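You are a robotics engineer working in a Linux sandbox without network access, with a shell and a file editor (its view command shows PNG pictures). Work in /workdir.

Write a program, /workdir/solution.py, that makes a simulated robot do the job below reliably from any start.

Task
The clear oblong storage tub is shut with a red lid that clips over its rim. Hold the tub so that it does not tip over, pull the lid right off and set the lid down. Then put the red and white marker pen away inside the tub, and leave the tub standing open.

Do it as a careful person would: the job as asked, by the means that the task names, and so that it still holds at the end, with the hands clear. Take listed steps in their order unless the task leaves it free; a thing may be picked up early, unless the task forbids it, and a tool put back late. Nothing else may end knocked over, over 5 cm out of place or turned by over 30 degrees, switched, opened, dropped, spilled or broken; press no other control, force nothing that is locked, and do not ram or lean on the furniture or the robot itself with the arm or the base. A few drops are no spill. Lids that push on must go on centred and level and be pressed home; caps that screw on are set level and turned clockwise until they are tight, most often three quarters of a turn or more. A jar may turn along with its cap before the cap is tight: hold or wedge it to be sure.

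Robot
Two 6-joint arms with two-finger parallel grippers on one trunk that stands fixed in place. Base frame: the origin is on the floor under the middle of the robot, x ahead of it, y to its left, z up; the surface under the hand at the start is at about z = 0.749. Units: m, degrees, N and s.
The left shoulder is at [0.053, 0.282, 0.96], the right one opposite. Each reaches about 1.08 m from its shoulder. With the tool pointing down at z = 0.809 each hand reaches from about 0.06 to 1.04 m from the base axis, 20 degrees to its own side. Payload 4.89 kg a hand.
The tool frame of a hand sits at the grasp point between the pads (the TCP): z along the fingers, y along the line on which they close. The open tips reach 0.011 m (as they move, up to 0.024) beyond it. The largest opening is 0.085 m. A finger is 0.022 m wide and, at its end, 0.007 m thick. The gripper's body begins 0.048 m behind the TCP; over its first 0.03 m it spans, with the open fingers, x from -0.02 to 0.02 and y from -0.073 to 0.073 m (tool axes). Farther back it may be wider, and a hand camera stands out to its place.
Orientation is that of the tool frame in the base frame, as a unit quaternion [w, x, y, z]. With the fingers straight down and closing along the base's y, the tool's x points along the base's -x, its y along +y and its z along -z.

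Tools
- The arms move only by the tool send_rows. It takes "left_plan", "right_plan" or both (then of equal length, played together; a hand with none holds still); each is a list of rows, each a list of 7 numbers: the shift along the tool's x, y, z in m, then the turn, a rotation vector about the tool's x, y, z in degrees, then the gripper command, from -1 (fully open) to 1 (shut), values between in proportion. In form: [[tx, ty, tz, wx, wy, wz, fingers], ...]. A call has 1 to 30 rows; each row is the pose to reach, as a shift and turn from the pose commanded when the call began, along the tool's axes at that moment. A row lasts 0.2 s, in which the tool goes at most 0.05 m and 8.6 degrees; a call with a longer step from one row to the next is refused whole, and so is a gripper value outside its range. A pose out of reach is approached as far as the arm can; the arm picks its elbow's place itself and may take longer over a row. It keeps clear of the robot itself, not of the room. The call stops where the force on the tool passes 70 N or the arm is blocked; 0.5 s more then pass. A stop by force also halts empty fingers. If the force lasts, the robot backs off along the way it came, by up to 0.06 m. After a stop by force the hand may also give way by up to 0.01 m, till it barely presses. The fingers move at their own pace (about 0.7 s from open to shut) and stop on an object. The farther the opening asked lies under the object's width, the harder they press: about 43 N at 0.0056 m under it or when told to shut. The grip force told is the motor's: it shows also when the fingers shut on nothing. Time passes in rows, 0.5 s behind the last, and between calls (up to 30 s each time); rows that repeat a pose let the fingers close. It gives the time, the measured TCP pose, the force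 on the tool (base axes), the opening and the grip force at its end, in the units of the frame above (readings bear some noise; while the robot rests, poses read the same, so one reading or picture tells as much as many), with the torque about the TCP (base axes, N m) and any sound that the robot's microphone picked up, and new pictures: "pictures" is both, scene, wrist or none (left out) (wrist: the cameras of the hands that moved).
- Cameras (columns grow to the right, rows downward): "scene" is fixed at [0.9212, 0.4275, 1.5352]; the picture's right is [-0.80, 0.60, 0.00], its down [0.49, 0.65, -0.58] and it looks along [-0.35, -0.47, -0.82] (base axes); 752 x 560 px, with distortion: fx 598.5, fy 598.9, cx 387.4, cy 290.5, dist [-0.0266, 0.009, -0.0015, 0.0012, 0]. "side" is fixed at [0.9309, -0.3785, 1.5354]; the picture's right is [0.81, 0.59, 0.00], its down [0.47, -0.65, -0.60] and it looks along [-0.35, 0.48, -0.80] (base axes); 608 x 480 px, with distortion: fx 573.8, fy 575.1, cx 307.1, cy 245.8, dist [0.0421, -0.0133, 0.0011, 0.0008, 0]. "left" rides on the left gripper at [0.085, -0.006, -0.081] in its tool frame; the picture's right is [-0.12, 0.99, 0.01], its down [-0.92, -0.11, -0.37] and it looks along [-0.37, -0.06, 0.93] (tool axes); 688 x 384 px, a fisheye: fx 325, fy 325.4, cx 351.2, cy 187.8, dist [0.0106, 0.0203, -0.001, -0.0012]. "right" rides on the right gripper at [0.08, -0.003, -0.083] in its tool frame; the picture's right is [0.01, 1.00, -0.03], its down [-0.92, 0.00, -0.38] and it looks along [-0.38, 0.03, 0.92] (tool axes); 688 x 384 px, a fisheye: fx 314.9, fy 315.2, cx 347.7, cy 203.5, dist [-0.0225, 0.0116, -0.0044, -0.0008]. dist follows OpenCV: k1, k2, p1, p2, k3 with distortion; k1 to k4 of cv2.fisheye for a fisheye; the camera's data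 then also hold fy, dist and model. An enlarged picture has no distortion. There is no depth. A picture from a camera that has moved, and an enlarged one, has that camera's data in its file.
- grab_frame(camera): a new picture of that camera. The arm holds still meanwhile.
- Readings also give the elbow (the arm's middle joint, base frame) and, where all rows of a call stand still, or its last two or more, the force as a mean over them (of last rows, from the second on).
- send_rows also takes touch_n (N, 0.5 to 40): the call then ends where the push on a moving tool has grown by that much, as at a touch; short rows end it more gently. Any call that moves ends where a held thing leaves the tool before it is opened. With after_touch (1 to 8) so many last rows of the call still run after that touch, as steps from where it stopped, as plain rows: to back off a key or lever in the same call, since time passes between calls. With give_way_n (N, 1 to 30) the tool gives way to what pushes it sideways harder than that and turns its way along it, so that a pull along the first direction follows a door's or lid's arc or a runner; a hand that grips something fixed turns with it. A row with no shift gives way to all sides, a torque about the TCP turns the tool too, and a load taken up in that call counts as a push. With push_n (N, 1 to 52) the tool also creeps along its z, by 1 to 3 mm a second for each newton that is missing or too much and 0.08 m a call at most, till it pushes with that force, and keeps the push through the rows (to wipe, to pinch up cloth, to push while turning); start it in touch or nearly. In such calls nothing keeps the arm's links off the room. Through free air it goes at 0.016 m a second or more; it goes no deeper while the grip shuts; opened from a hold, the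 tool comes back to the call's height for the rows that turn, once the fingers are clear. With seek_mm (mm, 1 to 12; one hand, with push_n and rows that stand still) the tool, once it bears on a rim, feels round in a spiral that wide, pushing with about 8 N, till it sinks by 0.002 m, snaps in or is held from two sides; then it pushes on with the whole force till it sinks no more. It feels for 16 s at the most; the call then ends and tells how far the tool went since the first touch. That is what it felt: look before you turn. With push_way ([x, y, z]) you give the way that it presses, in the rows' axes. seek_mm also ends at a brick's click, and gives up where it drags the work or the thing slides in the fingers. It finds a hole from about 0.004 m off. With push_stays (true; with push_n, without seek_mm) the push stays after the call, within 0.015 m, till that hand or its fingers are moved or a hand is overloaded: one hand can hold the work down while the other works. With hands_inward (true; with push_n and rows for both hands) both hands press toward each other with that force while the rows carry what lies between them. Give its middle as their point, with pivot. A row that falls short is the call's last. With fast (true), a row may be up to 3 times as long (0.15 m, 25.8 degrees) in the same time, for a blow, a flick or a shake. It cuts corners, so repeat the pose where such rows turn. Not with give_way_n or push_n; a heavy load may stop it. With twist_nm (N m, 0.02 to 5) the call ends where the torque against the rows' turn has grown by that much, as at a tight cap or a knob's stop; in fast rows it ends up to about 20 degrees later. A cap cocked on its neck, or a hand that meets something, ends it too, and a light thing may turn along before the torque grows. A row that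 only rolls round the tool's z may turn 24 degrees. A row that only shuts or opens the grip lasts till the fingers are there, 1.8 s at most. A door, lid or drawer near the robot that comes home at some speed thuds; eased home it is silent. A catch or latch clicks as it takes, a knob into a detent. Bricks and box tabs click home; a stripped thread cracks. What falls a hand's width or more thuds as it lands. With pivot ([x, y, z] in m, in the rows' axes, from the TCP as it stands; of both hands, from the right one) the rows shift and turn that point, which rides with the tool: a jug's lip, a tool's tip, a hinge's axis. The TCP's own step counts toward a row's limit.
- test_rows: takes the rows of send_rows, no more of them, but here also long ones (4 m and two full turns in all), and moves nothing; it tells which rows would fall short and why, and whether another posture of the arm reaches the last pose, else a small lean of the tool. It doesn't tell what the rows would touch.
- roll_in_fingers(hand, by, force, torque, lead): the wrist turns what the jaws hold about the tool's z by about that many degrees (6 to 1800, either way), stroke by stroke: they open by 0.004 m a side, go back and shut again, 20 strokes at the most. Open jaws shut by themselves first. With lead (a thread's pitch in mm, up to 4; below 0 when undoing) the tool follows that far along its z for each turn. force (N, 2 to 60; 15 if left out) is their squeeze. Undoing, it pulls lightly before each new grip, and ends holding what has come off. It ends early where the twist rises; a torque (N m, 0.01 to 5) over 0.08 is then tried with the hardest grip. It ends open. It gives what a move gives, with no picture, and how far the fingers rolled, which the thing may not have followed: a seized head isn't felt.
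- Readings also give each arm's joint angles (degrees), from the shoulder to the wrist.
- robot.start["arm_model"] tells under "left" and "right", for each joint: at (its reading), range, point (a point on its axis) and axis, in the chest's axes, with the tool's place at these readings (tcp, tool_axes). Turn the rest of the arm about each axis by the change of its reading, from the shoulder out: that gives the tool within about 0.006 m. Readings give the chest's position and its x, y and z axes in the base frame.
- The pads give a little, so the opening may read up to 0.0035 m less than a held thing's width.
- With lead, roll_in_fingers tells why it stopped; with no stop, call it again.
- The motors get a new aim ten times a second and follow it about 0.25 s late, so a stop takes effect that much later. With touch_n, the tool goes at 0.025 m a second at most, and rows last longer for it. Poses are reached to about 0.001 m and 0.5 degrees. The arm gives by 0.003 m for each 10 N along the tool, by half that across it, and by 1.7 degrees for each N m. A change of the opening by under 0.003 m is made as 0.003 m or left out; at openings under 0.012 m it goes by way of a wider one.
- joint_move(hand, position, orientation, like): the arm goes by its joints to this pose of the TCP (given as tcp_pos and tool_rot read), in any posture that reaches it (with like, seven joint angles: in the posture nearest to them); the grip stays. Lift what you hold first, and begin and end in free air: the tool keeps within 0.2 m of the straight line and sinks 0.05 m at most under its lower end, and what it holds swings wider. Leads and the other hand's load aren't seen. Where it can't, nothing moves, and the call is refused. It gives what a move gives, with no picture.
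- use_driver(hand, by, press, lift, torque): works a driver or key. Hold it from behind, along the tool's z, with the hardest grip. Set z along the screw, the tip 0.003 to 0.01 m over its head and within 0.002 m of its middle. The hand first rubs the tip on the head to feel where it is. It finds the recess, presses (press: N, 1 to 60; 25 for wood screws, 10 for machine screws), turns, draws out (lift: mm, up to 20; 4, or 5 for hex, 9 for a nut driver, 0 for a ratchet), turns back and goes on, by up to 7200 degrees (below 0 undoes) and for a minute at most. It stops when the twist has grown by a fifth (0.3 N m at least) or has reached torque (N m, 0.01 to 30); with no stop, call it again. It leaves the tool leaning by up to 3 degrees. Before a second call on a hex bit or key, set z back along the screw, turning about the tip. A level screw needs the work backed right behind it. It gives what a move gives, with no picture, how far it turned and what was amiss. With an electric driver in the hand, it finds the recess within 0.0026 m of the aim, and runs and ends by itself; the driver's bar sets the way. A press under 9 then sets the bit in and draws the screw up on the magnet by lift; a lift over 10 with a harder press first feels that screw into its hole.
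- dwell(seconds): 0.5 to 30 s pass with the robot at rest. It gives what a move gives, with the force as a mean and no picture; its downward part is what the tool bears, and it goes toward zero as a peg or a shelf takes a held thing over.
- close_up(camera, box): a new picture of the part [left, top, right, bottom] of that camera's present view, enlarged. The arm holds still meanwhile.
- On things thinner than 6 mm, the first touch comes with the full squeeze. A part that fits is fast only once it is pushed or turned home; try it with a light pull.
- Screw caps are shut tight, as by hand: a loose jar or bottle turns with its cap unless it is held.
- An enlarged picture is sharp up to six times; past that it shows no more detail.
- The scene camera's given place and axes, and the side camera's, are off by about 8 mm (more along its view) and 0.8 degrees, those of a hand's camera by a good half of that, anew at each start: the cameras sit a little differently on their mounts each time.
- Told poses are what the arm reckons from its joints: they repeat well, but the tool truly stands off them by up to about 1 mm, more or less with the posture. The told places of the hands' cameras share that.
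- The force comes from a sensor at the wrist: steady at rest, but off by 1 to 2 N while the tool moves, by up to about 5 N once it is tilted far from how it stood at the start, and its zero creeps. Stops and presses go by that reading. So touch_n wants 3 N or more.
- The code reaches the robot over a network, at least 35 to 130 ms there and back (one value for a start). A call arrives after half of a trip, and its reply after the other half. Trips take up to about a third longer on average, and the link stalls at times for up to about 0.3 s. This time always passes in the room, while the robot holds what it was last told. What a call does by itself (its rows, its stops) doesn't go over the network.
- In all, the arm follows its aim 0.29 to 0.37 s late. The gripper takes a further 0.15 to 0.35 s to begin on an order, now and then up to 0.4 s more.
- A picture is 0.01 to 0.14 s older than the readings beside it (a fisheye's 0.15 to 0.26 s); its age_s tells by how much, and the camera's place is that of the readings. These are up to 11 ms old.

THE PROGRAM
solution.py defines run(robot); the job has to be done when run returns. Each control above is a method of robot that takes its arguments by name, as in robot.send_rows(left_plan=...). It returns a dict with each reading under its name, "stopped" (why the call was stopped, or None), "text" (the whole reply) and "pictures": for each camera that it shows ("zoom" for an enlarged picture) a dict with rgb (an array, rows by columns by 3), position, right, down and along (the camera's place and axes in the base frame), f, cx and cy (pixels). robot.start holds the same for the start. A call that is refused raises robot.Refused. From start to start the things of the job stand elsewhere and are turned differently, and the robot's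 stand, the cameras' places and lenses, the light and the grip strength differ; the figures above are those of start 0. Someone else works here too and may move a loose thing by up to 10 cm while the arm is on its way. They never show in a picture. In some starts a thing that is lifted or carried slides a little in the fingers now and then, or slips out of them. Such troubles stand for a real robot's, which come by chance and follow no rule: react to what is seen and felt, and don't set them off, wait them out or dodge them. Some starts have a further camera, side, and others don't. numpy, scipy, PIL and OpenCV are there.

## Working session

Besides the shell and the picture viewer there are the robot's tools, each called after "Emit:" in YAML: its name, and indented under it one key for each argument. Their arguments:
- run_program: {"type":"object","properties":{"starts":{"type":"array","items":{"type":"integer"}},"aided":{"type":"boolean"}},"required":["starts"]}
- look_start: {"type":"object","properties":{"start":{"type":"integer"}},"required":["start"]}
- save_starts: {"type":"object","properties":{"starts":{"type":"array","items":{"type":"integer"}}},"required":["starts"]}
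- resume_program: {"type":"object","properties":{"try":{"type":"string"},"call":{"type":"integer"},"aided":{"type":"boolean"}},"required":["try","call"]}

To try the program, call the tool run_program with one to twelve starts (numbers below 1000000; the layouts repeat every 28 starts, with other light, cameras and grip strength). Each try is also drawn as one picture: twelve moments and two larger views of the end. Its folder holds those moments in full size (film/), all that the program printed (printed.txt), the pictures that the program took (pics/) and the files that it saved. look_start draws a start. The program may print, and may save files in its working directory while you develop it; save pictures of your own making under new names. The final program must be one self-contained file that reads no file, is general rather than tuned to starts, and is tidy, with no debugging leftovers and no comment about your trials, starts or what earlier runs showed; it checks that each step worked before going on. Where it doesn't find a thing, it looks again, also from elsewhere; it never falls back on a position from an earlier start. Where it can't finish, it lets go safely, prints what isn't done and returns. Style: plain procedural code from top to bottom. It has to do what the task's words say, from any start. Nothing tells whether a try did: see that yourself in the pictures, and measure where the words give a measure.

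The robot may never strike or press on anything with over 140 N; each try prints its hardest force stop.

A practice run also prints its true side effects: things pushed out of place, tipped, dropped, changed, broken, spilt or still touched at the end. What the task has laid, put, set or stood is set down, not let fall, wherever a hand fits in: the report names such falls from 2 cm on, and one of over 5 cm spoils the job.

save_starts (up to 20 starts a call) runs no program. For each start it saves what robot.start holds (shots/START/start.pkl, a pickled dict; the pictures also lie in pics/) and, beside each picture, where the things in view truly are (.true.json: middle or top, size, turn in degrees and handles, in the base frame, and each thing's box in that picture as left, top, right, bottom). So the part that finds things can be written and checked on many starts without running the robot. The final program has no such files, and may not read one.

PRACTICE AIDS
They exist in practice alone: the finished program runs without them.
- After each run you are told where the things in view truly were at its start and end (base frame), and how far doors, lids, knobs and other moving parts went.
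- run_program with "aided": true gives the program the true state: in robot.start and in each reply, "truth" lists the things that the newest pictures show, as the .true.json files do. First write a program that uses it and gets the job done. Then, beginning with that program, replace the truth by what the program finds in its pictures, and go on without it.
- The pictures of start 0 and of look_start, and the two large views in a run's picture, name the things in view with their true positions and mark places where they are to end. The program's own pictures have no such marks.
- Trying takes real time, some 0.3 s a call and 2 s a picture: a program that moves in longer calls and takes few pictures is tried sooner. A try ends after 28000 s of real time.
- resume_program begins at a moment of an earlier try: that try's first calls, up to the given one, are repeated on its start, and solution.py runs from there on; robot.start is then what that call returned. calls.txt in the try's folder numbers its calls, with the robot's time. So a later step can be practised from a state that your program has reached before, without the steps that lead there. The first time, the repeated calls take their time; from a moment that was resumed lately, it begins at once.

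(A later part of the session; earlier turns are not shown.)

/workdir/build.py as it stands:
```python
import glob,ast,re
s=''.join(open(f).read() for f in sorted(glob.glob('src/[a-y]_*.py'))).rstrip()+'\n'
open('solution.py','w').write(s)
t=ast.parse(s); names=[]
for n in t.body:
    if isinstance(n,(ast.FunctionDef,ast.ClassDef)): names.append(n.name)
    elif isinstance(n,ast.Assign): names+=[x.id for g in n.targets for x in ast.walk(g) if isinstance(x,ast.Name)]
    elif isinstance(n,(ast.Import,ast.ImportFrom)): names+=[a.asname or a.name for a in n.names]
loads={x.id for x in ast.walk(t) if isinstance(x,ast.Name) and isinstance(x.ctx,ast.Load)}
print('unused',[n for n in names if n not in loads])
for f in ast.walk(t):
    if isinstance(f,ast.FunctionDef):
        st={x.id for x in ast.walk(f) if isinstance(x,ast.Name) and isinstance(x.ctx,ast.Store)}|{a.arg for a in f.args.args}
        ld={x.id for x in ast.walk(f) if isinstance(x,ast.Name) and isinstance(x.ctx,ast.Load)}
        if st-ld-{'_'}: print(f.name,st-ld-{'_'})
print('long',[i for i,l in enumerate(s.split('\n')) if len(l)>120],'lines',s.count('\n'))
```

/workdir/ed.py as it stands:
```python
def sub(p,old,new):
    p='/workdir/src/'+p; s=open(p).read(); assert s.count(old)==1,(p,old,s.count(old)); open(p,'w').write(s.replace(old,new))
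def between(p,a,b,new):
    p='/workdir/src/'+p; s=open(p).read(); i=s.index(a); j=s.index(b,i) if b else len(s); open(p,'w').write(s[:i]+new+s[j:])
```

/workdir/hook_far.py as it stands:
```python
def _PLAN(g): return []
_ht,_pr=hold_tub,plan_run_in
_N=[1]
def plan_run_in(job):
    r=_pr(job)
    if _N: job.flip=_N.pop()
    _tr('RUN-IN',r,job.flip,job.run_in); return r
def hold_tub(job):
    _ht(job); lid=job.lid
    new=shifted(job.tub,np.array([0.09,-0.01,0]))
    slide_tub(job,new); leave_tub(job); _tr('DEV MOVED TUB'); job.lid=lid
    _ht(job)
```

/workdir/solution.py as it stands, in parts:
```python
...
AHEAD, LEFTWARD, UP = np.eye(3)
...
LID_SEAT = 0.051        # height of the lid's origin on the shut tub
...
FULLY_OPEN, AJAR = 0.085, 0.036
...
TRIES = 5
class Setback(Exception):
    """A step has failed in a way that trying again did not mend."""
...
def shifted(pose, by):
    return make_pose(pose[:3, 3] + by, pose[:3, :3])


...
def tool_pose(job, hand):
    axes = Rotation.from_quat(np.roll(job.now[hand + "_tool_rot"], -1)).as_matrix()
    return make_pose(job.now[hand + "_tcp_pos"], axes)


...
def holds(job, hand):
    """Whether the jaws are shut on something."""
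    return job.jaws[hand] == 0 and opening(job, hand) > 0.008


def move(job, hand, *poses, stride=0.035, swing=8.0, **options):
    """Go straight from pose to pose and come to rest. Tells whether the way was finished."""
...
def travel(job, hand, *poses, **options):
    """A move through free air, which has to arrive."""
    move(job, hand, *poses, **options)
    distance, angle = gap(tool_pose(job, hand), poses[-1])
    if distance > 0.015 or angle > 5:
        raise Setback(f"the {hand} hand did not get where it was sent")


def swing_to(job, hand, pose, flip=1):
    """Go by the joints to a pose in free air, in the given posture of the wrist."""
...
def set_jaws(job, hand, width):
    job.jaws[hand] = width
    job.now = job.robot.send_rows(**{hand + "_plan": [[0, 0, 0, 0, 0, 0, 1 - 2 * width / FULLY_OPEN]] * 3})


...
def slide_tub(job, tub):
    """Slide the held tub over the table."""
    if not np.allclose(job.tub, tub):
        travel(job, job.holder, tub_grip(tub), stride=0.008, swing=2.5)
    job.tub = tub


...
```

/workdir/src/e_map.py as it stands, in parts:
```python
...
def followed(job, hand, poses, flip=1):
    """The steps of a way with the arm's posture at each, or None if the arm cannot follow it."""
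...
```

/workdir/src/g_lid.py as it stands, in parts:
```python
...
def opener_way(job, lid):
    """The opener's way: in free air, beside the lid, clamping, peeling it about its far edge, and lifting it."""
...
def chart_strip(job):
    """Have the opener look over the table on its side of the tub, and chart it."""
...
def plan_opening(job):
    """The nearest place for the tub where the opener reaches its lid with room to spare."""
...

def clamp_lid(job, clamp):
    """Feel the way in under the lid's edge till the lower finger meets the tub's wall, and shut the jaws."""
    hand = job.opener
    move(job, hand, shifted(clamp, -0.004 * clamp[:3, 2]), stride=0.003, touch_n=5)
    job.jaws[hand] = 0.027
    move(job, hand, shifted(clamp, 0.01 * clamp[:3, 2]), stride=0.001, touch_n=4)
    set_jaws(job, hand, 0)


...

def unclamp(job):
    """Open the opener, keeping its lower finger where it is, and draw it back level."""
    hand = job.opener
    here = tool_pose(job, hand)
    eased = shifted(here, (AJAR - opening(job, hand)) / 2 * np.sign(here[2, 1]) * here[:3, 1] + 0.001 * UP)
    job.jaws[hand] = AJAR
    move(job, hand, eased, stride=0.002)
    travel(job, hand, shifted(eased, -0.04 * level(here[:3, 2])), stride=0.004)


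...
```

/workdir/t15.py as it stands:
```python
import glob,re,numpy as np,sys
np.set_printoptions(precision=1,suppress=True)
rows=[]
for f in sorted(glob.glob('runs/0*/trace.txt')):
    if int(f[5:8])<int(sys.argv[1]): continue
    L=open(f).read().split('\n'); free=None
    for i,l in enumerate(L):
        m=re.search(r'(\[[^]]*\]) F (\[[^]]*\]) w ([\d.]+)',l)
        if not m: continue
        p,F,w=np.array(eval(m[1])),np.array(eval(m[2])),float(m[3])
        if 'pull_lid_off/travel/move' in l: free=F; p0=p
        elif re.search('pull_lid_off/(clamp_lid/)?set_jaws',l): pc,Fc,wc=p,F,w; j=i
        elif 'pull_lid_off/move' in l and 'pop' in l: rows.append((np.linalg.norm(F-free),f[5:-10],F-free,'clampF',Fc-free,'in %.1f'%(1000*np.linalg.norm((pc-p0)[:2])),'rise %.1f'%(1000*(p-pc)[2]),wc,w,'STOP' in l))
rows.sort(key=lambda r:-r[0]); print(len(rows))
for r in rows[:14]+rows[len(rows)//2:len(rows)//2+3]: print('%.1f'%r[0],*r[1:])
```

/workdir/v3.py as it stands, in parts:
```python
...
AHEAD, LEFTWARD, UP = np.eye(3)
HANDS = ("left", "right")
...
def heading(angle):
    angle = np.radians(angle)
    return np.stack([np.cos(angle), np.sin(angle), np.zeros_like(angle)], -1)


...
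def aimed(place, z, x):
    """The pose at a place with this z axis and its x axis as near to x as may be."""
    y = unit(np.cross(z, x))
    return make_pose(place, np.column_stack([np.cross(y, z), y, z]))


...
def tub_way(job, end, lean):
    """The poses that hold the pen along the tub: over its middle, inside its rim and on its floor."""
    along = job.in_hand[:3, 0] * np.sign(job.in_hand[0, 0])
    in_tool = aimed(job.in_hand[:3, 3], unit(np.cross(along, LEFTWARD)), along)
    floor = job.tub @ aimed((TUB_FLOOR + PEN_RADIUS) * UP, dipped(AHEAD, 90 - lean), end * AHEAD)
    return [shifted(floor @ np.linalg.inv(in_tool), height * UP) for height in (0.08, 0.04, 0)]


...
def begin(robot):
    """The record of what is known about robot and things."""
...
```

```bash
cd /workdir && cat > t16.py <<'EOF'
import glob,re,numpy as np,sys,pickle
out=[]
for f in sorted(glob.glob('runs/0*/trace.txt')):
    if int(f[5:8])<int(sys.argv[1]): continue
    try: log=pickle.load(open(f.replace('trace.txt','log.pkl'),'rb'))
    except Exception: continue
    t=[x for e in log if 'lay_lid' in e[1] or 'withdraw' in e[1] for x in e[4] or [] if x['name']=='trimmings tub']
    l=[x for e in log if 'lay_lid' in e[1] for x in e[4] or [] if x['name']=='lid']
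    t0=[x for e in log for x in e[4] or [] if x['name']=='trimmings tub']
    if not t: continue
    out.append(f"{f[6:8]}/{f[14:-10]}:{1000*(t[0]['centre'][2]-t0[0]['centre'][2]):.0f},{t[0]['tilt']},{l[0]['tilt'] if l else '-'}")
print(*out,sep='  ')
EOF
python t16.py 20
python - <<'EOF'
from ed import *
s=open('src/g_lid.py').read()
a=s.index('def clamp_lid'); b=s.index('def unclamp')
s=s[:a]+'''def clamp_lid(job, clamp, slack):
    """Feel the way in under the lid's edge till the lower finger meets the tub's wall, and shut the jaws.

    They first back off by the slack, so that they do not catch the tub's rim as well.
    """
    hand = job.opener
    move(job, hand, shifted(clamp, -0.004 * clamp[:3, 2]), stride=0.003, touch_n=5)
    job.jaws[hand] = 0.027
    move(job, hand, shifted(clamp, 0.01 * clamp[:3, 2]), stride=0.001, touch_n=4)
    move(job, hand, shifted(tool_pose(job, hand), -slack * clamp[:3, 2]))
    set_jaws(job, hand, 0)


def pull_lid_off(job):
    """Peel the lid off the held tub. It is off once it has popped or has come up freely with the hand.

    If the tub still drags on it, it is eased back and clamped less deeply.
    """
    hand, slack = job.opener, 0.003
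    chart_strip(job)
    slide_tub(job, plan_opening(job))
    job.lid = shifted(job.tub, LID_SEAT * UP)
    free, beside, *peel = opener_way(job, job.lid)
    swing_to(job, hand, free)
    job.jaws[hand] = AJAR
    for _ in range(TRIES):
        travel(job, hand, beside)
        unloaded = np.array(job.now[hand + "_force"])
        clamp_lid(job, peel[0], slack)
        way = [shifted(pose, tool_pose(job, hand)[:3, 3] - peel[0][:3, 3]) for pose in peel]
        lifted = holds(job, hand) and move(job, hand, *way[1:], stride=0.003, swing=2) and holds(job, hand)
        if lifted and np.linalg.norm(job.now[hand + "_force"] - unloaded) > 7:
            move(job, hand, *way[::-1], stride=0.003, swing=2)
            slack += 0.0015
        elif lifted or job.popped:
            return
        else:
            slack /= 2
        unclamp(job)
    raise Setback("the lid did not come off")


'''+s[b:]
open('src/g_lid.py','w').write(s)
EOF
python build.py;  cat src/*.py > solution.py
```

```text
20/10:0,0,-  20/28:1,0,14  20/31:3,2,-  20/32:1,0,15  21/28:1,0,14  21/32:1,0,20  21/34:2,2,13  21/35:1,0,13  22/39:0,0,15  22/40:1,0,13  22/56:2,2,14  22/57:1,0,15  22/58:4,3,17  23/37:3,2,13  23/41:1,0,13  23/59:3,3,12  23/60:2,1,14  23/61:0,0,15  23/66:0,0,16  24/56:4,3,11  24/69:4,3,12  24/86:4,3,12  24/88:1,0,15  25/62:1,1,15  25/63:1,0,16  25/64:1,1,15  25/67:1,1,14  25/68:1,0,14  26/62:5,4,12  26/65:0,0,16  26/68:3,2,13  26/85:0,0,15  26/87:3,2,13  26/89:1,1,14  28/17:0,0,16  29/17:1,1,14  29/45:1,1,14  29/65:2,2,13  29/93:2,1,15  30/17:0,0,15  30/45:0,0,15  30/73:0,0,15  32/19:1,0,18  33/47:2,1,17  33/50:1,0,15  33/75:1,0,15  36/19:4,3,10  36/42:3,2,10  36/43:5,4,11  36/44:4,4,10  36/46:3,3,10  36/48:4,3,10  36/49:3,3,10  39/23:5,4,11  39/27:5,4,11  40/23:5,5,11  40/37:4,4,11  40/51:3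,3,10  40/79:7,8,8  41/50:30,10,12  41/58:5,5,6
unused ['run']
long [] lines 1300
```

Emit:
run_program:
  starts: [19,50,79,43,44,47]
  aided: true

```text
start 19: the program ran to its end; ended at 185 s after 102 calls; force stops 0; side effects: none; picture: runs/044_start19/film.png
truly, at the start (base frame, m): trimmings tub middle [0.874, 0.037, 0.77], turned -52.0 degrees; marker pen middle [0.761, -0.053, 0.749], turned 148.0 degrees; small spray bottle trigger middle [0.721, -0.278, 0.92], turned to -0.0 degrees (shut 0.0, open 20.0); small spray bottle middle [0.732, -0.306, 0.852], turned -70.0 degrees; hand vacuum power button middle [0.513, -0.57, 0.892], slid to -0.0 (shut 0.0, open 0.002); hand vacuum middle [0.569, -0.512, 0.816], turned -134.0 degrees; lid middle [0.874, 0.037, 0.799], turned -52.0 degrees; box lid middle [0.87, -0.249, 0.836], turned -110.0 degrees; gift box middle [0.87, -0.249, 0.788], turned -110.0 degrees; kitchen scale tare button middle [0.751, -0.523, 0.759], slid to -0.0 (shut 0.0, open 0.002)
truly, at the end (base frame, m): trimmings tub middle [0.877, 0.036, 0.77], turned -53.0 degrees; marker pen middle [0.877, 0.035, 0.753], turned 127.0 degrees; hand vacuum power button middle [0.513, -0.57, 0.892], slid to -0.0 (shut 0.0, open 0.002); hand vacuum middle [0.569, -0.512, 0.816], turned -134.0 degrees; small spray bottle trigger middle [0.721, -0.278, 0.92], turned to -0.0 degrees (shut 0.0, open 20.0)
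truly, parts that move: small spray bottle trigger turns from 0 (shut) to 20 (open) degrees: -0 at the start, -0 to -0 on the way, -0 at the end; hand vacuum power button slides from 0 (shut) to 2 (open) mm: -0 at the start, -0 to -0 on the way, -0 at the end; kitchen scale tare button slides from 0 (shut) to 2 (open) mm: -0 at the start, -0 to -0 on the way, -0 at the end; top pedestal drawer slides from 0 (shut) to 455 (open) mm: 0 at the start, 0 to 0 on the way, 0 at the end; glue gun power key slides from 0 (shut) to 2 (open) mm: -0 at the start, -0 to -0 on the way, -0 at the end
The lid lies on the table, and the pen is inside the open tub.

start 50: the program ran to its end; ended at 222 s after 111 calls; force stops 0; side effects: none; picture: runs/044_start50/film.png
truly, at the start (base frame, m): trimmings tub middle [0.889, 0.055, 0.782], turned -51.0 degrees; marker pen middle [0.821, -0.125, 0.761], turned -175.0 degrees; small spray bottle trigger middle [0.761, -0.318, 0.932], turned to -0.0 degrees (shut 0.0, open 20.0); small spray bottle middle [0.791, -0.321, 0.865], turned -6.0 degrees; hand vacuum power button middle [0.557, -0.579, 0.904], slid to -0.0 (shut 0.0, open 0.002); hand vacuum middle [0.595, -0.508, 0.828], turned -118.0 degrees; box lid middle [0.93, -0.283, 0.844], turned -163.0 degrees; kitchen scale tare button middle [0.792, -0.512, 0.771], slid to -0.0 (shut 0.0, open 0.002)
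truly, at the end (base frame, m): trimmings tub middle [0.914, 0.066, 0.783], turned -73.0 degrees; marker pen middle [0.915, 0.064, 0.765], turned 107.0 degrees; hand vacuum power button middle [0.557, -0.579, 0.904], slid to -0.0 (shut 0.0, open 0.002); hand vacuum middle [0.595, -0.508, 0.828], turned -118.0 degrees; small spray bottle trigger middle [0.761, -0.318, 0.932], turned to -0.0 degrees (shut 0.0, open 20.0)
truly, parts that move: small spray bottle trigger turns from 0 (shut) to 20 (open) degrees: -0 at the start, -0 to -0 on the way, -0 at the end; hand vacuum power button slides from 0 (shut) to 2 (open) mm: -0 at the start, -0 to -0 on the way, -0 at the end; kitchen scale tare button slides from 0 (shut) to 2 (open) mm: -0 at the start, -0 to -0 on the way, -0 at the end; top pedestal drawer slides from 0 (shut) to 455 (open) mm: 0 at the start, 0 to 0 on the way, 0 at the end
The lid lies on the table, and the pen is inside the open tub.

start 79: the program ran to its end; ended at 165 s after 88 calls; force stops 0; side effects: none; picture: runs/044_start79/film.png
truly, at the start (base frame, m): trimmings tub middle [0.527, 0.623, 0.779], turned 9.0 degrees; marker pen middle [0.552, 0.303, 0.757], turned -14.0 degrees; lid middle [0.527, 0.623, 0.808], turned 9.0 degrees; small spray bottle trigger middle [0.68, 0.298, 0.929], turned to -0.0 degrees (shut 0.0, open 20.0); hand vacuum power button middle [0.725, -0.069, 0.9], slid to -0.0 (shut 0.0, open 0.002); hand vacuum middle [0.728, 0.011, 0.824], turned -92.0 degrees; box lid middle [0.746, 0.437, 0.841], turned -140.0 degrees; small spray bottle middle [0.7, 0.275, 0.861], turned -49.0 degrees; gift box middle [0.746, 0.437, 0.795], turned -140.0 degrees; gold sequin jar cap middle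 [0.796, 0.57, 0.822], turned -77.0 degrees; gold sequin jar middle [0.796, 0.57, 0.786], turned -77.0 degrees
truly, at the end (base frame, m): trimmings tub middle [0.528, 0.622, 0.779], turned 9.0 degrees; marker pen middle [0.53, 0.622, 0.761], turned 9.0 degrees; small spray bottle trigger middle [0.68, 0.298, 0.929], turned to -0.0 degrees (shut 0.0, open 20.0); small spray bottle middle [0.7, 0.275, 0.861], turned -49.0 degrees; box lid middle [0.746, 0.437, 0.841], turned -140.0 degrees; lid middle [0.539, 0.166, 0.762], turned -5.0 degrees
truly, parts that move: small spray bottle trigger turns from 0 (shut) to 20 (open) degrees: -0 at the start, -0 to -0 on the way, -0 at the end; hand vacuum power button slides from 0 (shut) to 2 (open) mm: -0 at the start, -0 to -0 on the way, -0 at the end; top pedestal drawer slides from 0 (shut) to 455 (open) mm: 0 at the start, 0 to 0 on the way, 0 at the end; ink pad lid turns from 0 (shut) to 178 (open) degrees: -0 at the start, -0 to -0 on the way, -0 at the end; kitchen scale tare button slides from 0 (shut) to 2 (open) mm: -0 at the start, -0 to -0 on the way, -0 at the end
The lid lies on the table, and the pen is inside the open tub.

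start 43: the program ran to its end; ended at 170 s after 85 calls; force stops 0; side effects: none; picture: runs/044_start43/film.png
truly, at the start (base frame, m): trimmings tub middle [0.853, 0.128, 0.786], turned -32.0 degrees; marker pen middle [0.75, 0.029, 0.765], turned 21.0 degrees; small spray bottle trigger middle [0.786, -0.25, 0.936], turned to -0.0 degrees (shut 0.0, open 20.0); small spray bottle middle [0.802, -0.276, 0.868], turned -60.0 degrees; lid middle [0.853, 0.128, 0.815], turned -32.0 degrees; box lid middle [0.887, -0.166, 0.852], turned -112.0 degrees; hand vacuum power button middle [0.511, -0.497, 0.908], slid to -0.0 (shut 0.0, open 0.002); gift box middle [0.887, -0.166, 0.804], turned -112.0 degrees
truly, at the end (base frame, m): trimmings tub middle [0.854, 0.129, 0.786], turned -31.0 degrees; marker pen middle [0.854, 0.129, 0.769], turned 149.0 degrees; hand vacuum power button middle [0.511, -0.497, 0.908], slid to -0.0 (shut 0.0, open 0.002); hand vacuum middle [0.578, -0.453, 0.832], turned -147.0 degrees
truly, parts that move: small spray bottle trigger turns from 0 (shut) to 20 (open) degrees: -0 at the start, -0 to -0 on the way, -0 at the end; hand vacuum power button slides from 0 (shut) to 2 (open) mm: -0 at the start, -0 to -0 on the way, -0 at the end; kitchen scale tare button slides from 0 (shut) to 2 (open) mm: -0 at the start, -0 to -0 on the way, -0 at the end
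The lid lies on the table, and the pen is inside the open tub.

start 44: the program ran to its end; ended at 171 s after 85 calls; force stops 0; side effects: none; picture: runs/044_start44/film.png
truly, at the start (base frame, m): trimmings tub middle [0.874, 0.176, 0.784], turned -32.0 degrees; marker pen middle [0.794, 0.018, 0.762], turned 65.0 degrees; small spray bottle trigger middle [0.761, -0.182, 0.934], turned to -0.0 degrees (shut 0.0, open 20.0); hand vacuum power button middle [0.575, -0.433, 0.905], slid to -0.0 (shut 0.0, open 0.002); small spray bottle middle [0.79, -0.191, 0.866], turned -18.0 degrees; hand vacuum middle [0.645, -0.393, 0.829], turned -151.0 degrees; box lid middle [0.913, -0.092, 0.843], turned -169.0 degrees
truly, at the end (base frame, m): trimmings tub middle [0.874, 0.175, 0.784], turned -32.0 degrees; marker pen middle [0.874, 0.173, 0.767], turned 148.0 degrees; hand vacuum power button middle [0.575, -0.433, 0.905], slid to -0.0 (shut 0.0, open 0.002); hand vacuum middle [0.645, -0.393, 0.829], turned -151.0 degrees
truly, parts that move: small spray bottle trigger turns from 0 (shut) to 20 (open) degrees: -0 at the start, -0 to -0 on the way, -0 at the end; hand vacuum power button slides from 0 (shut) to 2 (open) mm: -0 at the start, -0 to -0 on the way, -0 at the end; kitchen scale tare button slides from 0 (shut) to 2 (open) mm: -0 at the start, -0 to -0 on the way, -0 at the end; ink pad lid turns from 0 (shut) to 178 (open) degrees: -0 at the start, -0 to -0 on the way, -0 at the end; glue gun power key slides from 0 (shut) to 2 (open) mm: -0 at the start, -0 to -0 on the way, -0 at the end
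The lid lies on the table, and the pen is inside the open tub.

start 47: the program ran to its end; ended at 163 s after 84 calls; force stops 0; side effects: none; picture: runs/044_start47/film.png
truly, at the start (base frame, m): trimmings tub middle [0.874, 0.037, 0.77], turned -52.0 degrees; marker pen middle [0.761, -0.053, 0.749], turned 148.0 degrees; small spray bottle trigger middle [0.721, -0.278, 0.92], turned to -0.0 degrees (shut 0.0, open 20.0); small spray bottle middle [0.732, -0.306, 0.852], turned -70.0 degrees; box lid middle [0.87, -0.249, 0.836], turned -110.0 degrees; hand vacuum power button middle [0.513, -0.57, 0.892], slid to -0.0 (shut 0.0, open 0.002); hand vacuum middle [0.569, -0.512, 0.816], turned -134.0 degrees; kitchen scale tare button middle [0.751, -0.523, 0.759], slid to -0.0 (shut 0.0, open 0.002); gift box middle [0.87, -0.249, 0.788], turned -110.0 degrees; lid middle [0.874, 0.037, 0.799], turned -52.0 degrees; ink pad lid middle [0.678, -0.618, 0.756], turned to -0.0 degrees (shut 0.0, open 178.0); ink pad middle [0.68, -0.62, 0.747], turned -141.0 degrees; kitchen scale middle [0.845, -0.561, 0.749], turned -145.0 degrees; sequin dish middle [0.953, -0.427, 0.763], turned -138.0 degrees; light green pom-pom middle [0.995, -0.316, 0.753], turned -112.0 degrees; light green pom-pom middle [0.999, -0.326, 0.753], turned -112.0 degrees
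truly, at the end (base frame, m): trimmings tub middle [0.875, 0.037, 0.77], turned -51.0 degrees; marker pen middle [0.874, 0.034, 0.753], turned 128.0 degrees; hand vacuum power button middle [0.513, -0.57, 0.892], slid to -0.0 (shut 0.0, open 0.002); hand vacuum middle [0.569, -0.512, 0.816], turned -134.0 degrees; small spray bottle trigger middle [0.721, -0.278, 0.92], turned to -0.0 degrees (shut 0.0, open 20.0)
truly, parts that move: small spray bottle trigger turns from 0 (shut) to 20 (open) degrees: -0 at the start, -0 to -0 on the way, -0 at the end; hand vacuum power button slides from 0 (shut) to 2 (open) mm: -0 at the start, -0 to -0 on the way, -0 at the end; kitchen scale tare button slides from 0 (shut) to 2 (open) mm: -0 at the start, -0 to -0 on the way, -0 at the end; ink pad lid turns from 0 (shut) to 178 (open) degrees: -0 at the start, -0 to -0 on the way, -0 at the end; top pedestal drawer slides from 0 (shut) to 455 (open) mm: 0 at the start, 0 to 0 on the way, 0 at the end
The lid lies on the table, and the pen is inside the open tub.
```

```bash
cd /workdir && python t16.py 44; python t15.py 44 | head -6 | cut -c1-130; for n in 19 50; do echo == $n; grep -v "take_view\|view_from_above\|   fit" runs/044_start$n/trace.txt | grep -A26 "CHOICE reach the lid" | sed 's/set_lid_down\///; s/pull_lid_off\///; s/STOP stopped in row \([0-9]*\) ([a-z]* hand): the force on the tool changed.*/TOUCH \1/' | cut -c1-170; done; grep "sight tub\|fit tub" runs/044_start50/trace.txt | cut -c1-150
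```

```text
44/19:4,3,10  44/43:4,3,11  44/44:4,4,11  44/47:5,4,11  44/50:7,6,11  44/79:4,5,12
6
1.8 044_start50 [ 0.9 -0.7 -1.4] clampF [-1.5 -1.2  0.1] in 44.1 rise 59.4 0.0204 0.0204 False
1.6 044_start47 [ 0.3 -0.8 -1.4] clampF [ 0.2  0.5 -1.1] in 43.2 rise 59.5 0.0204 0.0204 False
1.4 044_start19 [ 0.2  0.2 -1.4] clampF [ 0.4 -0.5 -0.8] in 45.6 rise 59.1 0.0204 0.0204 False
1.4 044_start44 [ 0.   1.1 -0.8] clampF [2.  0.5 1.9] in 44.7 rise 58.7 0.0205 0.0205 False
1.2 044_start43 [ 0.5  1.1 -0.1] clampF [ 0.  -0.3  3.2] in 45.2 rise 57.4 0.0204 0.0204 False
== 19
     CHOICE reach the lid with the other hand [0.02, 0.0, -15.0] room 0.017 0.2s
27 slide_tub/travel/move l t 43.0 [0.8378, 0.0706, 0.7644] F [-0.4, 3.3, 4.9] w 0.0779  
28 swing_to r t 45.8 [0.6976, -0.0543, 1.0035] F [0.0, -0.2, 0.3] w 0.0853  
30 travel/move r t 49.1 [0.7666, -0.0132, 0.8333] F [-0.3, -0.4, 1.0] w 0.0357  
31 clamp_lid/move r t 53.4 [0.8034, 0.0015, 0.8104] F [0.0, -0.5, 0.9] w 0.0357  
32 clamp_lid/move r t 56.6 [0.8115, 0.0048, 0.806] F [-0.4, -0.3, 0.6] w 0.0269 TOUCH 13
33 clamp_lid/move r t 57.9 [0.8091, 0.0034, 0.8072] F [0.4, -0.6, 0.3] w 0.0269  
34 clamp_lid/set_jaws r t 59.6 [0.8091, 0.0034, 0.807] F [0.1, -0.9, 0.2] w 0.0204  
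35 move r t 64.9 [0.8237, 0.0101, 0.8661] F [-0.1, -0.2, -0.4] w 0.0204  ['heard: pop']
     sight pen 0.57 None | true [0.761, -0.053, 0.749] 148.0 tilt 0 z [0.74, 0.758]
     sight pen 0.57 None | true [0.761, -0.053, 0.749] 148.0 tilt 0 z [0.74, 0.758]
     sight pen 0.80 [ 0.763  -0.056   0.7511] yaw 148.0 pitch 0.0 | true [0.761, -0.053, 0.749] 148.0 tilt 0 z [0.74, 0.758]
     CHOICE set the lid down [0.28, 0.12, -45.0] room 0.023 0.6s
39 lay_lid/move r t 71.9 [0.6125, -0.1777, 0.8015] F [0.3, -0.1, -0.3] w 0.0204  
40 lay_lid/move r t 76.3 [0.6115, -0.1774, 0.7679] F [0.4, -0.5, 1.1] w 0.0204 TOUCH 20
41 withdraw_opener/unclamp/move r t 78.4 [0.6159, -0.1774, 0.7744] F [0.0, -0.3, -0.1] w 0.0359  
42 withdraw_opener/unclamp/travel/move r t 81.5 [0.5768, -0.1741, 0.7753] F [0.4, -0.2, 0.3] w 0.0359  
43 withdraw_opener/move r t 83.6 [0.5771, -0.1738, 0.9224] F [0.3, -0.6, -0.4] w 0.0359  
44 withdraw_opener/set_jaws r t 85.5 [0.5771, -0.1738, 0.9223] F [0.0, -0.5, -0.5] w 0.0853  
45 withdraw_opener/look_down/swing_to r t 88.3 [0.4924, -0.0716, 1.0404] F [0.1, -0.2, -0.5] w 0.0853  
48 withdraw_opener/rest/swing_to r t 91.5 [0.3899, -0.4197, 1.0998] F [0.2, -0.2, 0.1] w 0.0853  
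     sight lid 0.98 [ 0.6724 -0.1822  0.7481] yaw 85.9 pitch 0.0 | true [0.67, -0.184, 0.754] -97.0 tilt 3 z [0.74, 0.767]
50 release_tub/slide_tub/travel/move l t 94.8 [0.842, 0.0764, 0.764] F [-0.3, -0.1, 3.0] w 0.0777  
51 release_tub/leave_tub/set_jaws l t 96.5 [0.8419, 0.0763, 0.7634] F [-0.5, 1.1, -0.5] w 0.0853  
52 release_tub/leave_tub/travel/move l t 99.6 [0.7963, 0.1355, 0.7629] F [-1.0, 0.9, -0.3] w 0.0853  
53 release_tub/leave_tub/travel/move l t 101.7 [0.7822, 0.1514, 0.923] F [-1.2, 0.8, 0.2] w 0.0853  
     sight tub 0.98 [0.8752 0.0357 0.7421] yaw 127.0 pitch 0.0 | true [0.877, 0.036, 0.77] -53.0 tilt 0 z [0.74, 0.801]
== 50
     CHOICE reach the lid with the other hand [0.0, 0.0, -10.0] room 0.022 0.0s
26 slide_tub/travel/move l t 44.0 [0.8634, 0.0983, 0.7738] F [-1.1, 1.9, 0.5] w 0.0775  
27 swing_to r t 46.9 [0.7336, -0.0326, 1.0142] F [-1.1, 1.2, -0.2] w 0.0853  
29 travel/move r t 50.3 [0.8018, 0.0076, 0.8437] F [-1.9, 1.7, 0.5] w 0.0364  
30 clamp_lid/move r t 54.6 [0.8372, 0.0265, 0.8214] F [-1.7, 1.5, 0.5] w 0.0364  
31 clamp_lid/move r t 57.4 [0.8432, 0.0297, 0.8174] F [-1.8, 0.9, 0.0] w 0.0275 TOUCH 11
32 clamp_lid/move r t 58.7 [0.8409, 0.0287, 0.8196] F [-1.5, 1.1, -0.3] w 0.0275  
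33 clamp_lid/set_jaws r t 60.7 [0.8406, 0.0285, 0.8191] F [-3.4, 0.5, 0.6] w 0.0204  
34 move r t 66.0 [0.8544, 0.0363, 0.8785] F [-1.0, 1.0, -0.9] w 0.0204  ['heard: pop']
     sight pen 0.57 None | true [0.821, -0.125, 0.761] -175.0 tilt 0 z [0.752, 0.77]
     sight pen 0.89 [ 0.83   -0.1324  0.7619] yaw -175.2 pitch 0.0 | true [0.821, -0.125, 0.761] -175.0 tilt 0 z [0.752, 0.77]
     CHOICE set the lid down [0.38, 0.11, -60.0] room 0.022 1.1s
37 lay_lid/move r t 74.1 [0.5733, -0.2016, 0.8108] F [-0.7, 1.6, 0.0] w 0.0204  
38 lay_lid/move r t 78.5 [0.5723, -0.2015, 0.7801] F [-0.4, 1.5, 0.3] w 0.0204 TOUCH 19
39 withdraw_opener/unclamp/move r t 80.6 [0.5767, -0.2035, 0.7873] F [-0.9, 1.4, -0.3] w 0.036  
40 withdraw_opener/unclamp/travel/move r t 83.9 [0.5389, -0.1897, 0.7871] F [-0.8, 1.2, 0.1] w 0.036  
41 withdraw_opener/move r t 86.0 [0.5384, -0.1896, 0.9329] F [-0.5, 1.4, -0.7] w 0.036  
42 withdraw_opener/set_jaws r t 88.4 [0.5384, -0.1895, 0.9329] F [-0.6, 1.6, -0.7] w 0.0853  
43 withdraw_opener/look_down/swing_to r t 91.1 [0.4601, -0.1126, 1.0567] F [-0.2, -0.2, -0.5] w 0.0853  
46 withdraw_opener/rest/swing_to r t 94.3 [0.3896, -0.4203, 1.0998] F [-0.1, 0.0, -0.2] w 0.0853  
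     sight lid 0.94 [ 0.6195 -0.217   0.7589] yaw 74.4 pitch 0.0 | true [0.628, -0.22, 0.766] -109.0 tilt 3 z [0.752, 0.779]
48 release_tub/slide_tub/travel/move l t 97.3 [0.8568, 0.0939, 0.7735] F [-1.6, 2.2, -0.1] w 0.0772  
49 release_tub/leave_tub/set_jaws l t 98.8 [0.8568, 0.0939, 0.7735] F [-1.4, 2.2, 0.2] w 0.0853  
50 release_tub/leave_tub/travel/move l t 102.0 [0.81, 0.1524, 0.7741] F [-0.6, 1.3, 0.1] w 0.0853  
51 release_tub/leave_tub/travel/move l t 104.1 [0.797, 0.1683, 0.9339] F [-1.2, 1.5, 0.2] w 0.0853  
     sight tub 0.99 [0.8879 0.0535 0.7529] yaw 129.0 pitch 0.0 | true [0.888, 0.053, 0.783] -51.0 tilt 0 z [0.752, 0.813]
     LOCATED pen [ 0.8202 -0.1261  0.7615] yaw -175.4 pitch 0.1 tilt 0 | true [0.821, -0.125, 0.761] -175.0 tilt 0 z [0.752, 0.77]
     sight tub 0.99 [0.8879 0.0535 0.7529] yaw 129.0 pitch 0.0 | true [0.888, 0.053, 0.783] -51.0 tilt 0 z [0.752, 0.813]
     fit tub 1 [0.8853 0.0553 0.7529] yaw -47.9 pitch 0.0 share 0.13  | true [0.914, 0.066, 0.783] -73.0 tilt 0 z [0.752, 0.813]
     sight tub 1.00 [0.9136 0.066  0.7529] yaw 107.4 pitch 0.0 | true [0.914, 0.066, 0.783] -73.0 tilt 0 z [0.752, 0.813]
     fit tub 1 [0.914  0.0659 0.7529] yaw -72.9 pitch 0.0 share 0.78  | true [0.914, 0.066, 0.783] -73.0 tilt 0 z [0.752, 0.813]
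     sight tub 0.95 [0.9135 0.0655 0.7529] yaw 107.2 pitch 0.0 | true [0.914, 0.066, 0.783] -73.0 tilt 0 z [0.752, 0.813]
```

```bash
cd /workdir && diff src_v2/g_lid.py src/g_lid.py | grep "^<"; for r in 033_start47 044_start47 033_start50 032_start19 033_start19; do echo $r; grep "pull_lid_off/\(travel\|clamp_lid\|move\|set_jaws\)" runs/$r/trace.txt | head -6 | sed 's/pull_lid_off\///' | cut -c1-125; done
```

```text
<     return lid @ aimed(-0.0387 * inward + 0.006 * UP - TIP * z, z, -AHEAD)
<         slide = [holder_way(job.home)[-1], holder_way(tub)[-1]]
<         if arm_room == -np.inf or not followed(job, job.holder, slide, job.flip):
< def pull_lid_off(job):
<     """Peel the lid off the held tub. It is off once it has popped or has come up with the hand."""
<     free, beside, clamp, *peel = opener_way(job, job.lid)
<         move(job, hand, clamp, stride=0.003, touch_n=5)
<         set_jaws(job, hand, 0)
<         job.popped = False
<         lifted = holds(job, hand) and move(job, hand, *peel, stride=0.003, swing=2) and holds(job, hand)
<         if lifted or job.popped:
<     centres, radii = arm_balls(followed(job, job.holder, holder_way(job.tub)[-1:], job.flip))
033_start47
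29 travel/move r t 48.6 [0.781, -0.0033, 0.8346] F [0.6, 1.7, 1.3] w 0.0359  
30 move r t 53.0 [0.8205, 0.0148, 0.8102] F [0.8, 1.6, 0.7] w 0.0359  
31 set_jaws r t 54.9 [0.8204, 0.0146, 0.8095] F [-0.5, 1.4, 0.8] w 0.0204  
32 move r t 61.0 [0.8352, 0.0214, 0.8706] F [1.2, 0.3, -0.1] w 0.0204  ['heard: pop']
044_start47
29 travel/move r t 48.4 [0.7839, -0.0011, 0.8325] F [0.4, 1.3, 1.5] w 0.0359  
30 clamp_lid/move r t 52.7 [0.8204, 0.0141, 0.81] F [1.0, 1.9, 0.7] w 0.0359  
31 clamp_lid/move r t 55.9 [0.8263, 0.0165, 0.806] F [0.1, 1.5, 0.7] w 0.0274 STOP stopped in row 11 (right hand): the force 
32 clamp_lid/move r t 57.1 [0.824, 0.0157, 0.8075] F [1.1, 2.0, 0.7] w 0.0274  
33 clamp_lid/set_jaws r t 59.1 [0.8237, 0.0158, 0.8074] F [0.6, 1.8, 0.4] w 0.0204  
34 move r t 64.4 [0.8382, 0.0216, 0.8669] F [0.7, 0.5, 0.1] w 0.0204  ['heard: pop']
033_start50
29 travel/move r t 48.8 [0.8007, 0.0062, 0.8459] F [-1.6, 1.5, 0.0] w 0.0357  
30 move r t 53.3 [0.8371, 0.0269, 0.8212] F [-2.0, 1.6, 0.3] w 0.0357  
31 set_jaws r t 55.2 [0.837, 0.0267, 0.8213] F [-2.6, 0.8, 1.8] w 0.0204  
32 move r t 61.1 [0.8526, 0.0342, 0.8803] F [-1.2, 0.9, -0.5] w 0.0204  ['heard: pop']
032_start19
60 travel/move r t 98.4 [0.7791, -0.0015, 0.8358] F [0.2, -0.4, 1.0] w 0.0357  
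61 move r t 102.9 [0.8193, 0.0145, 0.8116] F [-0.5, -0.5, 0.5] w 0.0357  
62 set_jaws r t 104.8 [0.8191, 0.0143, 0.8101] F [-1.8, -0.9, 0.9] w 0.0204  
63 move r t 110.9 [0.8348, 0.0212, 0.8723] F [-0.2, -0.2, -0.5] w 0.0204  ['heard: pop']
033_start19
30 travel/move r t 48.8 [0.7794, -0.0026, 0.8349] F [0.0, -0.2, 1.1] w 0.0357  
31 move r t 53.3 [0.8192, 0.0143, 0.8109] F [0.1, -0.7, 1.0] w 0.0357  
32 set_jaws r t 55.2 [0.819, 0.0142, 0.8106] F [-1.1, -1.0, 0.8] w 0.0204  
33 move r t 57.0 [0.822, 0.0154, 0.8261] F [-0.4, -0.5, 1.7] w 0.0 STOP stopped in row 6 (right hand): the held thing left th
36 travel/move r t 64.8 [0.7794, -0.0031, 0.835] F [0.7, 0.1, 0.7] w 0.0359  
37 move r t 69.4 [0.8196, 0.0143, 0.8102] F [0.3, -0.1, 0.8] w 0.0359  
```

```bash
cd /workdir && python - <<'EOF'
from ed import *
sub('g_lid.py','hand, slack = job.opener, 0.003','hand, slack = job.opener, 0.0052')
EOF
cat src/*.py hook_far.py > solution.py; cat >> solution.py <<'EOF'
_cl=clamp_lid; _C=[1]
def clamp_lid(job,clamp,slack):
    if not _C: return _cl(job,clamp,slack)
    _C.pop(); hand=job.opener
    move(job, hand, shifted(clamp, -0.004 * clamp[:3, 2]), stride=0.003, touch_n=5)
    job.jaws[hand] = 0.027
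    move(job, hand, shifted(clamp, 0.01 * clamp[:3, 2]), stride=0.001, touch_n=4)
    set_jaws(job, hand, 0)
EOF
```

```text
(no output)
```

Emit:
run_program:
  starts: [50]
  aided: true

```text
start 50: the program ran to its end; ended at 730 s after 390 calls; force stops 0; side effects: none; picture: runs/045_start50/film.png
truly, at the start (base frame, m): trimmings tub middle [0.889, 0.055, 0.782], turned -51.0 degrees; marker pen middle [0.821, -0.125, 0.761], turned -175.0 degrees; small spray bottle trigger middle [0.761, -0.318, 0.932], turned to -0.0 degrees (shut 0.0, open 20.0); small spray bottle middle [0.791, -0.321, 0.865], turned -6.0 degrees; hand vacuum power button middle [0.557, -0.579, 0.904], slid to -0.0 (shut 0.0, open 0.002); hand vacuum middle [0.595, -0.508, 0.828], turned -118.0 degrees; box lid middle [0.93, -0.283, 0.844], turned -163.0 degrees; kitchen scale tare button middle [0.792, -0.512, 0.771], slid to -0.0 (shut 0.0, open 0.002)
truly, at the end (base frame, m): trimmings tub middle [0.98, 0.045, 0.783], turned -52.0 degrees; marker pen middle [0.839, -0.02, 0.76], turned 139.0 degrees; gold sequin jar cap middle [1.051, -0.145, 0.825], turned -151.0 degrees; gold sequin jar middle [1.051, -0.145, 0.79], turned -151.0 degrees; box lid middle [0.93, -0.283, 0.844], turned -163.0 degrees; small spray bottle trigger middle [0.761, -0.318, 0.932], turned to -0.0 degrees (shut 0.0, open 20.0); small spray bottle middle [0.791, -0.321, 0.865], turned -6.0 degrees; gift box middle [0.93, -0.283, 0.798], turned -163.0 degrees; lid middle [0.633, -0.227, 0.766], turned -122.0 degrees; hand vacuum power button middle [0.557, -0.579, 0.904], slid to -0.0 (shut 0.0, open 0.002); ball of twine middle [1.191, 0.136, 0.786], turned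 165.0 degrees; dark green pom-pom middle [1.078, -0.319, 0.774], turned -123.0 degrees; dark green pom-pom middle [1.088, -0.319, 0.774], turned -123.0 degrees; light green pom-pom middle [1.083, -0.328, 0.774], turned -123.0 degrees; light green pom-pom middle [1.064, -0.338, 0.765], turned -123.0 degrees; pom-pom dish middle [1.083, -0.328, 0.775], turned -123.0 degrees
truly, parts that move: small spray bottle trigger turns from 0 (shut) to 20 (open) degrees: -0 at the start, -0 to -0 on the way, -0 at the end; hand vacuum power button slides from 0 (shut) to 2 (open) mm: -0 at the start, -0 to -0 on the way, -0 at the end; kitchen scale tare button slides from 0 (shut) to 2 (open) mm: -0 at the start, -0 to -0 on the way, -0 at the end; glue gun power key slides from 0 (shut) to 2 (open) mm: -0 at the start, -0 to -0 on the way, -0 at the end; top pedestal drawer slides from 0 (shut) to 455 (open) mm: 0 at the start, 0 to 0 on the way, 0 at the end
Stopped, because the pen did not get into the tub. Not done: putting the pen into the tub.
```

```bash
cd /workdir && grep "pull_lid_off/\(travel\|clamp_lid\|move\|unclamp\)" runs/045_start50/trace.txt | sed 's/pull_lid_off\///' | cut -c1-125; python t16.py 45; grep "CHOICE\|LOCATED\|fit tub" runs/045_start50/trace.txt | head -14 | cut -c1-150
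cat > t17.py <<'EOF'
from dev import *
st=pickle.load(open('shots/0/start.pkl','rb'))
job=begin(SimpleNamespace(start=st)); job.holder='left'
job.in_hand=aimed(np.array([0,0,0.015]),UP,AHEAD)
for x,y,yaw in (.89,.055,-52),(.94,.05,-52),(.98,.045,-52),(.98,.12,-52),(1.0,.1,-38),(0.96,0.3,-57):
    job.tub=aimed(np.array([x,y,.75]),UP,heading(yaw))
    for h in HANDS: print(x,y,h,[(e,l) for e in (1,-1) for l in range(-8,41,4) if followed(job,h,tub_way(job,e,l))][:30])
EOF
python t17.py
```

```text
51 travel/move r t 97.9 [0.8835, 0.0209, 0.8433] F [-1.5, 1.2, -0.2] w 0.0364  
52 clamp_lid/move r t 102.2 [0.9224, 0.0301, 0.8209] F [-1.4, 1.7, 0.2] w 0.0364  
53 clamp_lid/move r t 105.4 [0.9293, 0.0321, 0.8163] F [-2.3, 1.2, -0.5] w 0.0275 STOP stopped in row 12 (right hand): the fo
54 clamp_lid/set_jaws r t 107.3 [0.928, 0.0324, 0.8187] F [-5.0, 0.4, 2.8] w 0.0204  
55 move r t 112.6 [0.9451, 0.0352, 0.8757] F [-1.0, 1.0, -0.7] w 0.0204  ['heard: pop']
45/50:5,5,11
     CHOICE reach the lid with the other hand [0.0, 0.0, -25.0] room 0.030 0.1s
     CHOICE set the lid down [0.44, 0.11, -75.0] room 0.021 1.2s
     LOCATED pen [ 0.8199 -0.1259  0.7617] yaw -175.5 pitch 0.2 tilt 0 | true [0.821, -0.125, 0.761] -175.0 tilt 0 z [0.752, 0.77]
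     CHOICE reach down to a loose thing ['left', 1.0, 10.0, 0.0, 0.0] room 0.051 0.0s
     CHOICE bring the pen to the tub [-1.0, 16.0] room 0.047 0.1s
     LOCATED pen [ 0.7532 -0.0537  0.7621] yaw 139.1 pitch -0.1 tilt 0 | true [0.754, -0.053, 0.76] 140.0 tilt 54 z [0.746, 0.774]
     CHOICE reach down to a loose thing ['left', 1.0, 0.0, 0.0, 0.0] room 0.084 0.0s
     CHOICE fetch the pen [0.15, 0.0] room 0.047 0.0s
     LOCATED pen [ 0.838  -0.0209  0.7609] yaw 138.8 pitch -1.0 tilt 1 | true [0.839, -0.02, 0.76] 140.0 tilt 54 z [0.746, 0.774]
     CHOICE reach down to a loose thing ['left', 1.0, 0.0, 0.0, 0.0] room 0.052 0.0s
     CHOICE fetch the pen [0.15, 0.0] room 0.047 0.0s
     LOCATED pen [ 0.8382 -0.022   0.7621] yaw 139.4 pitch 1.2 tilt 1 | true [0.839, -0.021, 0.76] 140.0 tilt 54 z [0.746, 0.774]
     CHOICE reach down to a loose thing ['left', 1.0, 0.0, 0.0, 0.0] room 0.053 0.0s
     CHOICE fetch the pen [0.15, 0.0] room 0.047 0.0s
0.89 0.055 left [(1, 4), (1, 8), (1, 12), (1, 16), (1, 20), (1, 24), (1, 28), (1, 32), (1, 36), (1, 40), (-1, 4), (-1, 8), (-1, 12), (-1, 16), (-1, 20), (-1, 24), (-1, 28), (-1, 32), (-1, 36), (-1, 40)]
0.89 0.055 right []
0.94 0.05 left [(1, 16), (1, 20), (1, 24), (1, 28), (1, 32), (1, 36), (1, 40), (-1, 16), (-1, 20), (-1, 24), (-1, 28), (-1, 32), (-1, 36), (-1, 40)]
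0.94 0.05 right []
0.98 0.045 left [(1, 24), (1, 28), (1, 32), (1, 36), (1, 40), (-1, 24), (-1, 28), (-1, 32), (-1, 36), (-1, 40)]
0.98 0.045 right []
0.98 0.12 left [(1, 20), (1, 24), (1, 28), (1, 32), (1, 36), (1, 40), (-1, 20), (-1, 24), (-1, 28), (-1, 32), (-1, 36), (-1, 40)]
0.98 0.12 right []
1.0 0.1 left [(1, 24), (1, 28), (1, 32), (1, 36), (1, 40), (-1, 24), (-1, 28), (-1, 32), (-1, 36), (-1, 40)]
1.0 0.1 right []
0.96 0.3 left [(1, 4), (1, 8), (1, 12), (1, 16), (1, 20), (1, 24), (1, 28), (1, 32), (1, 36), (1, 40), (-1, 4), (-1, 8), (-1, 12), (-1, 16), (-1, 20), (-1, 24), (-1, 28), (-1, 32), (-1, 36), (-1, 40)]
0.96 0.3 right []
```

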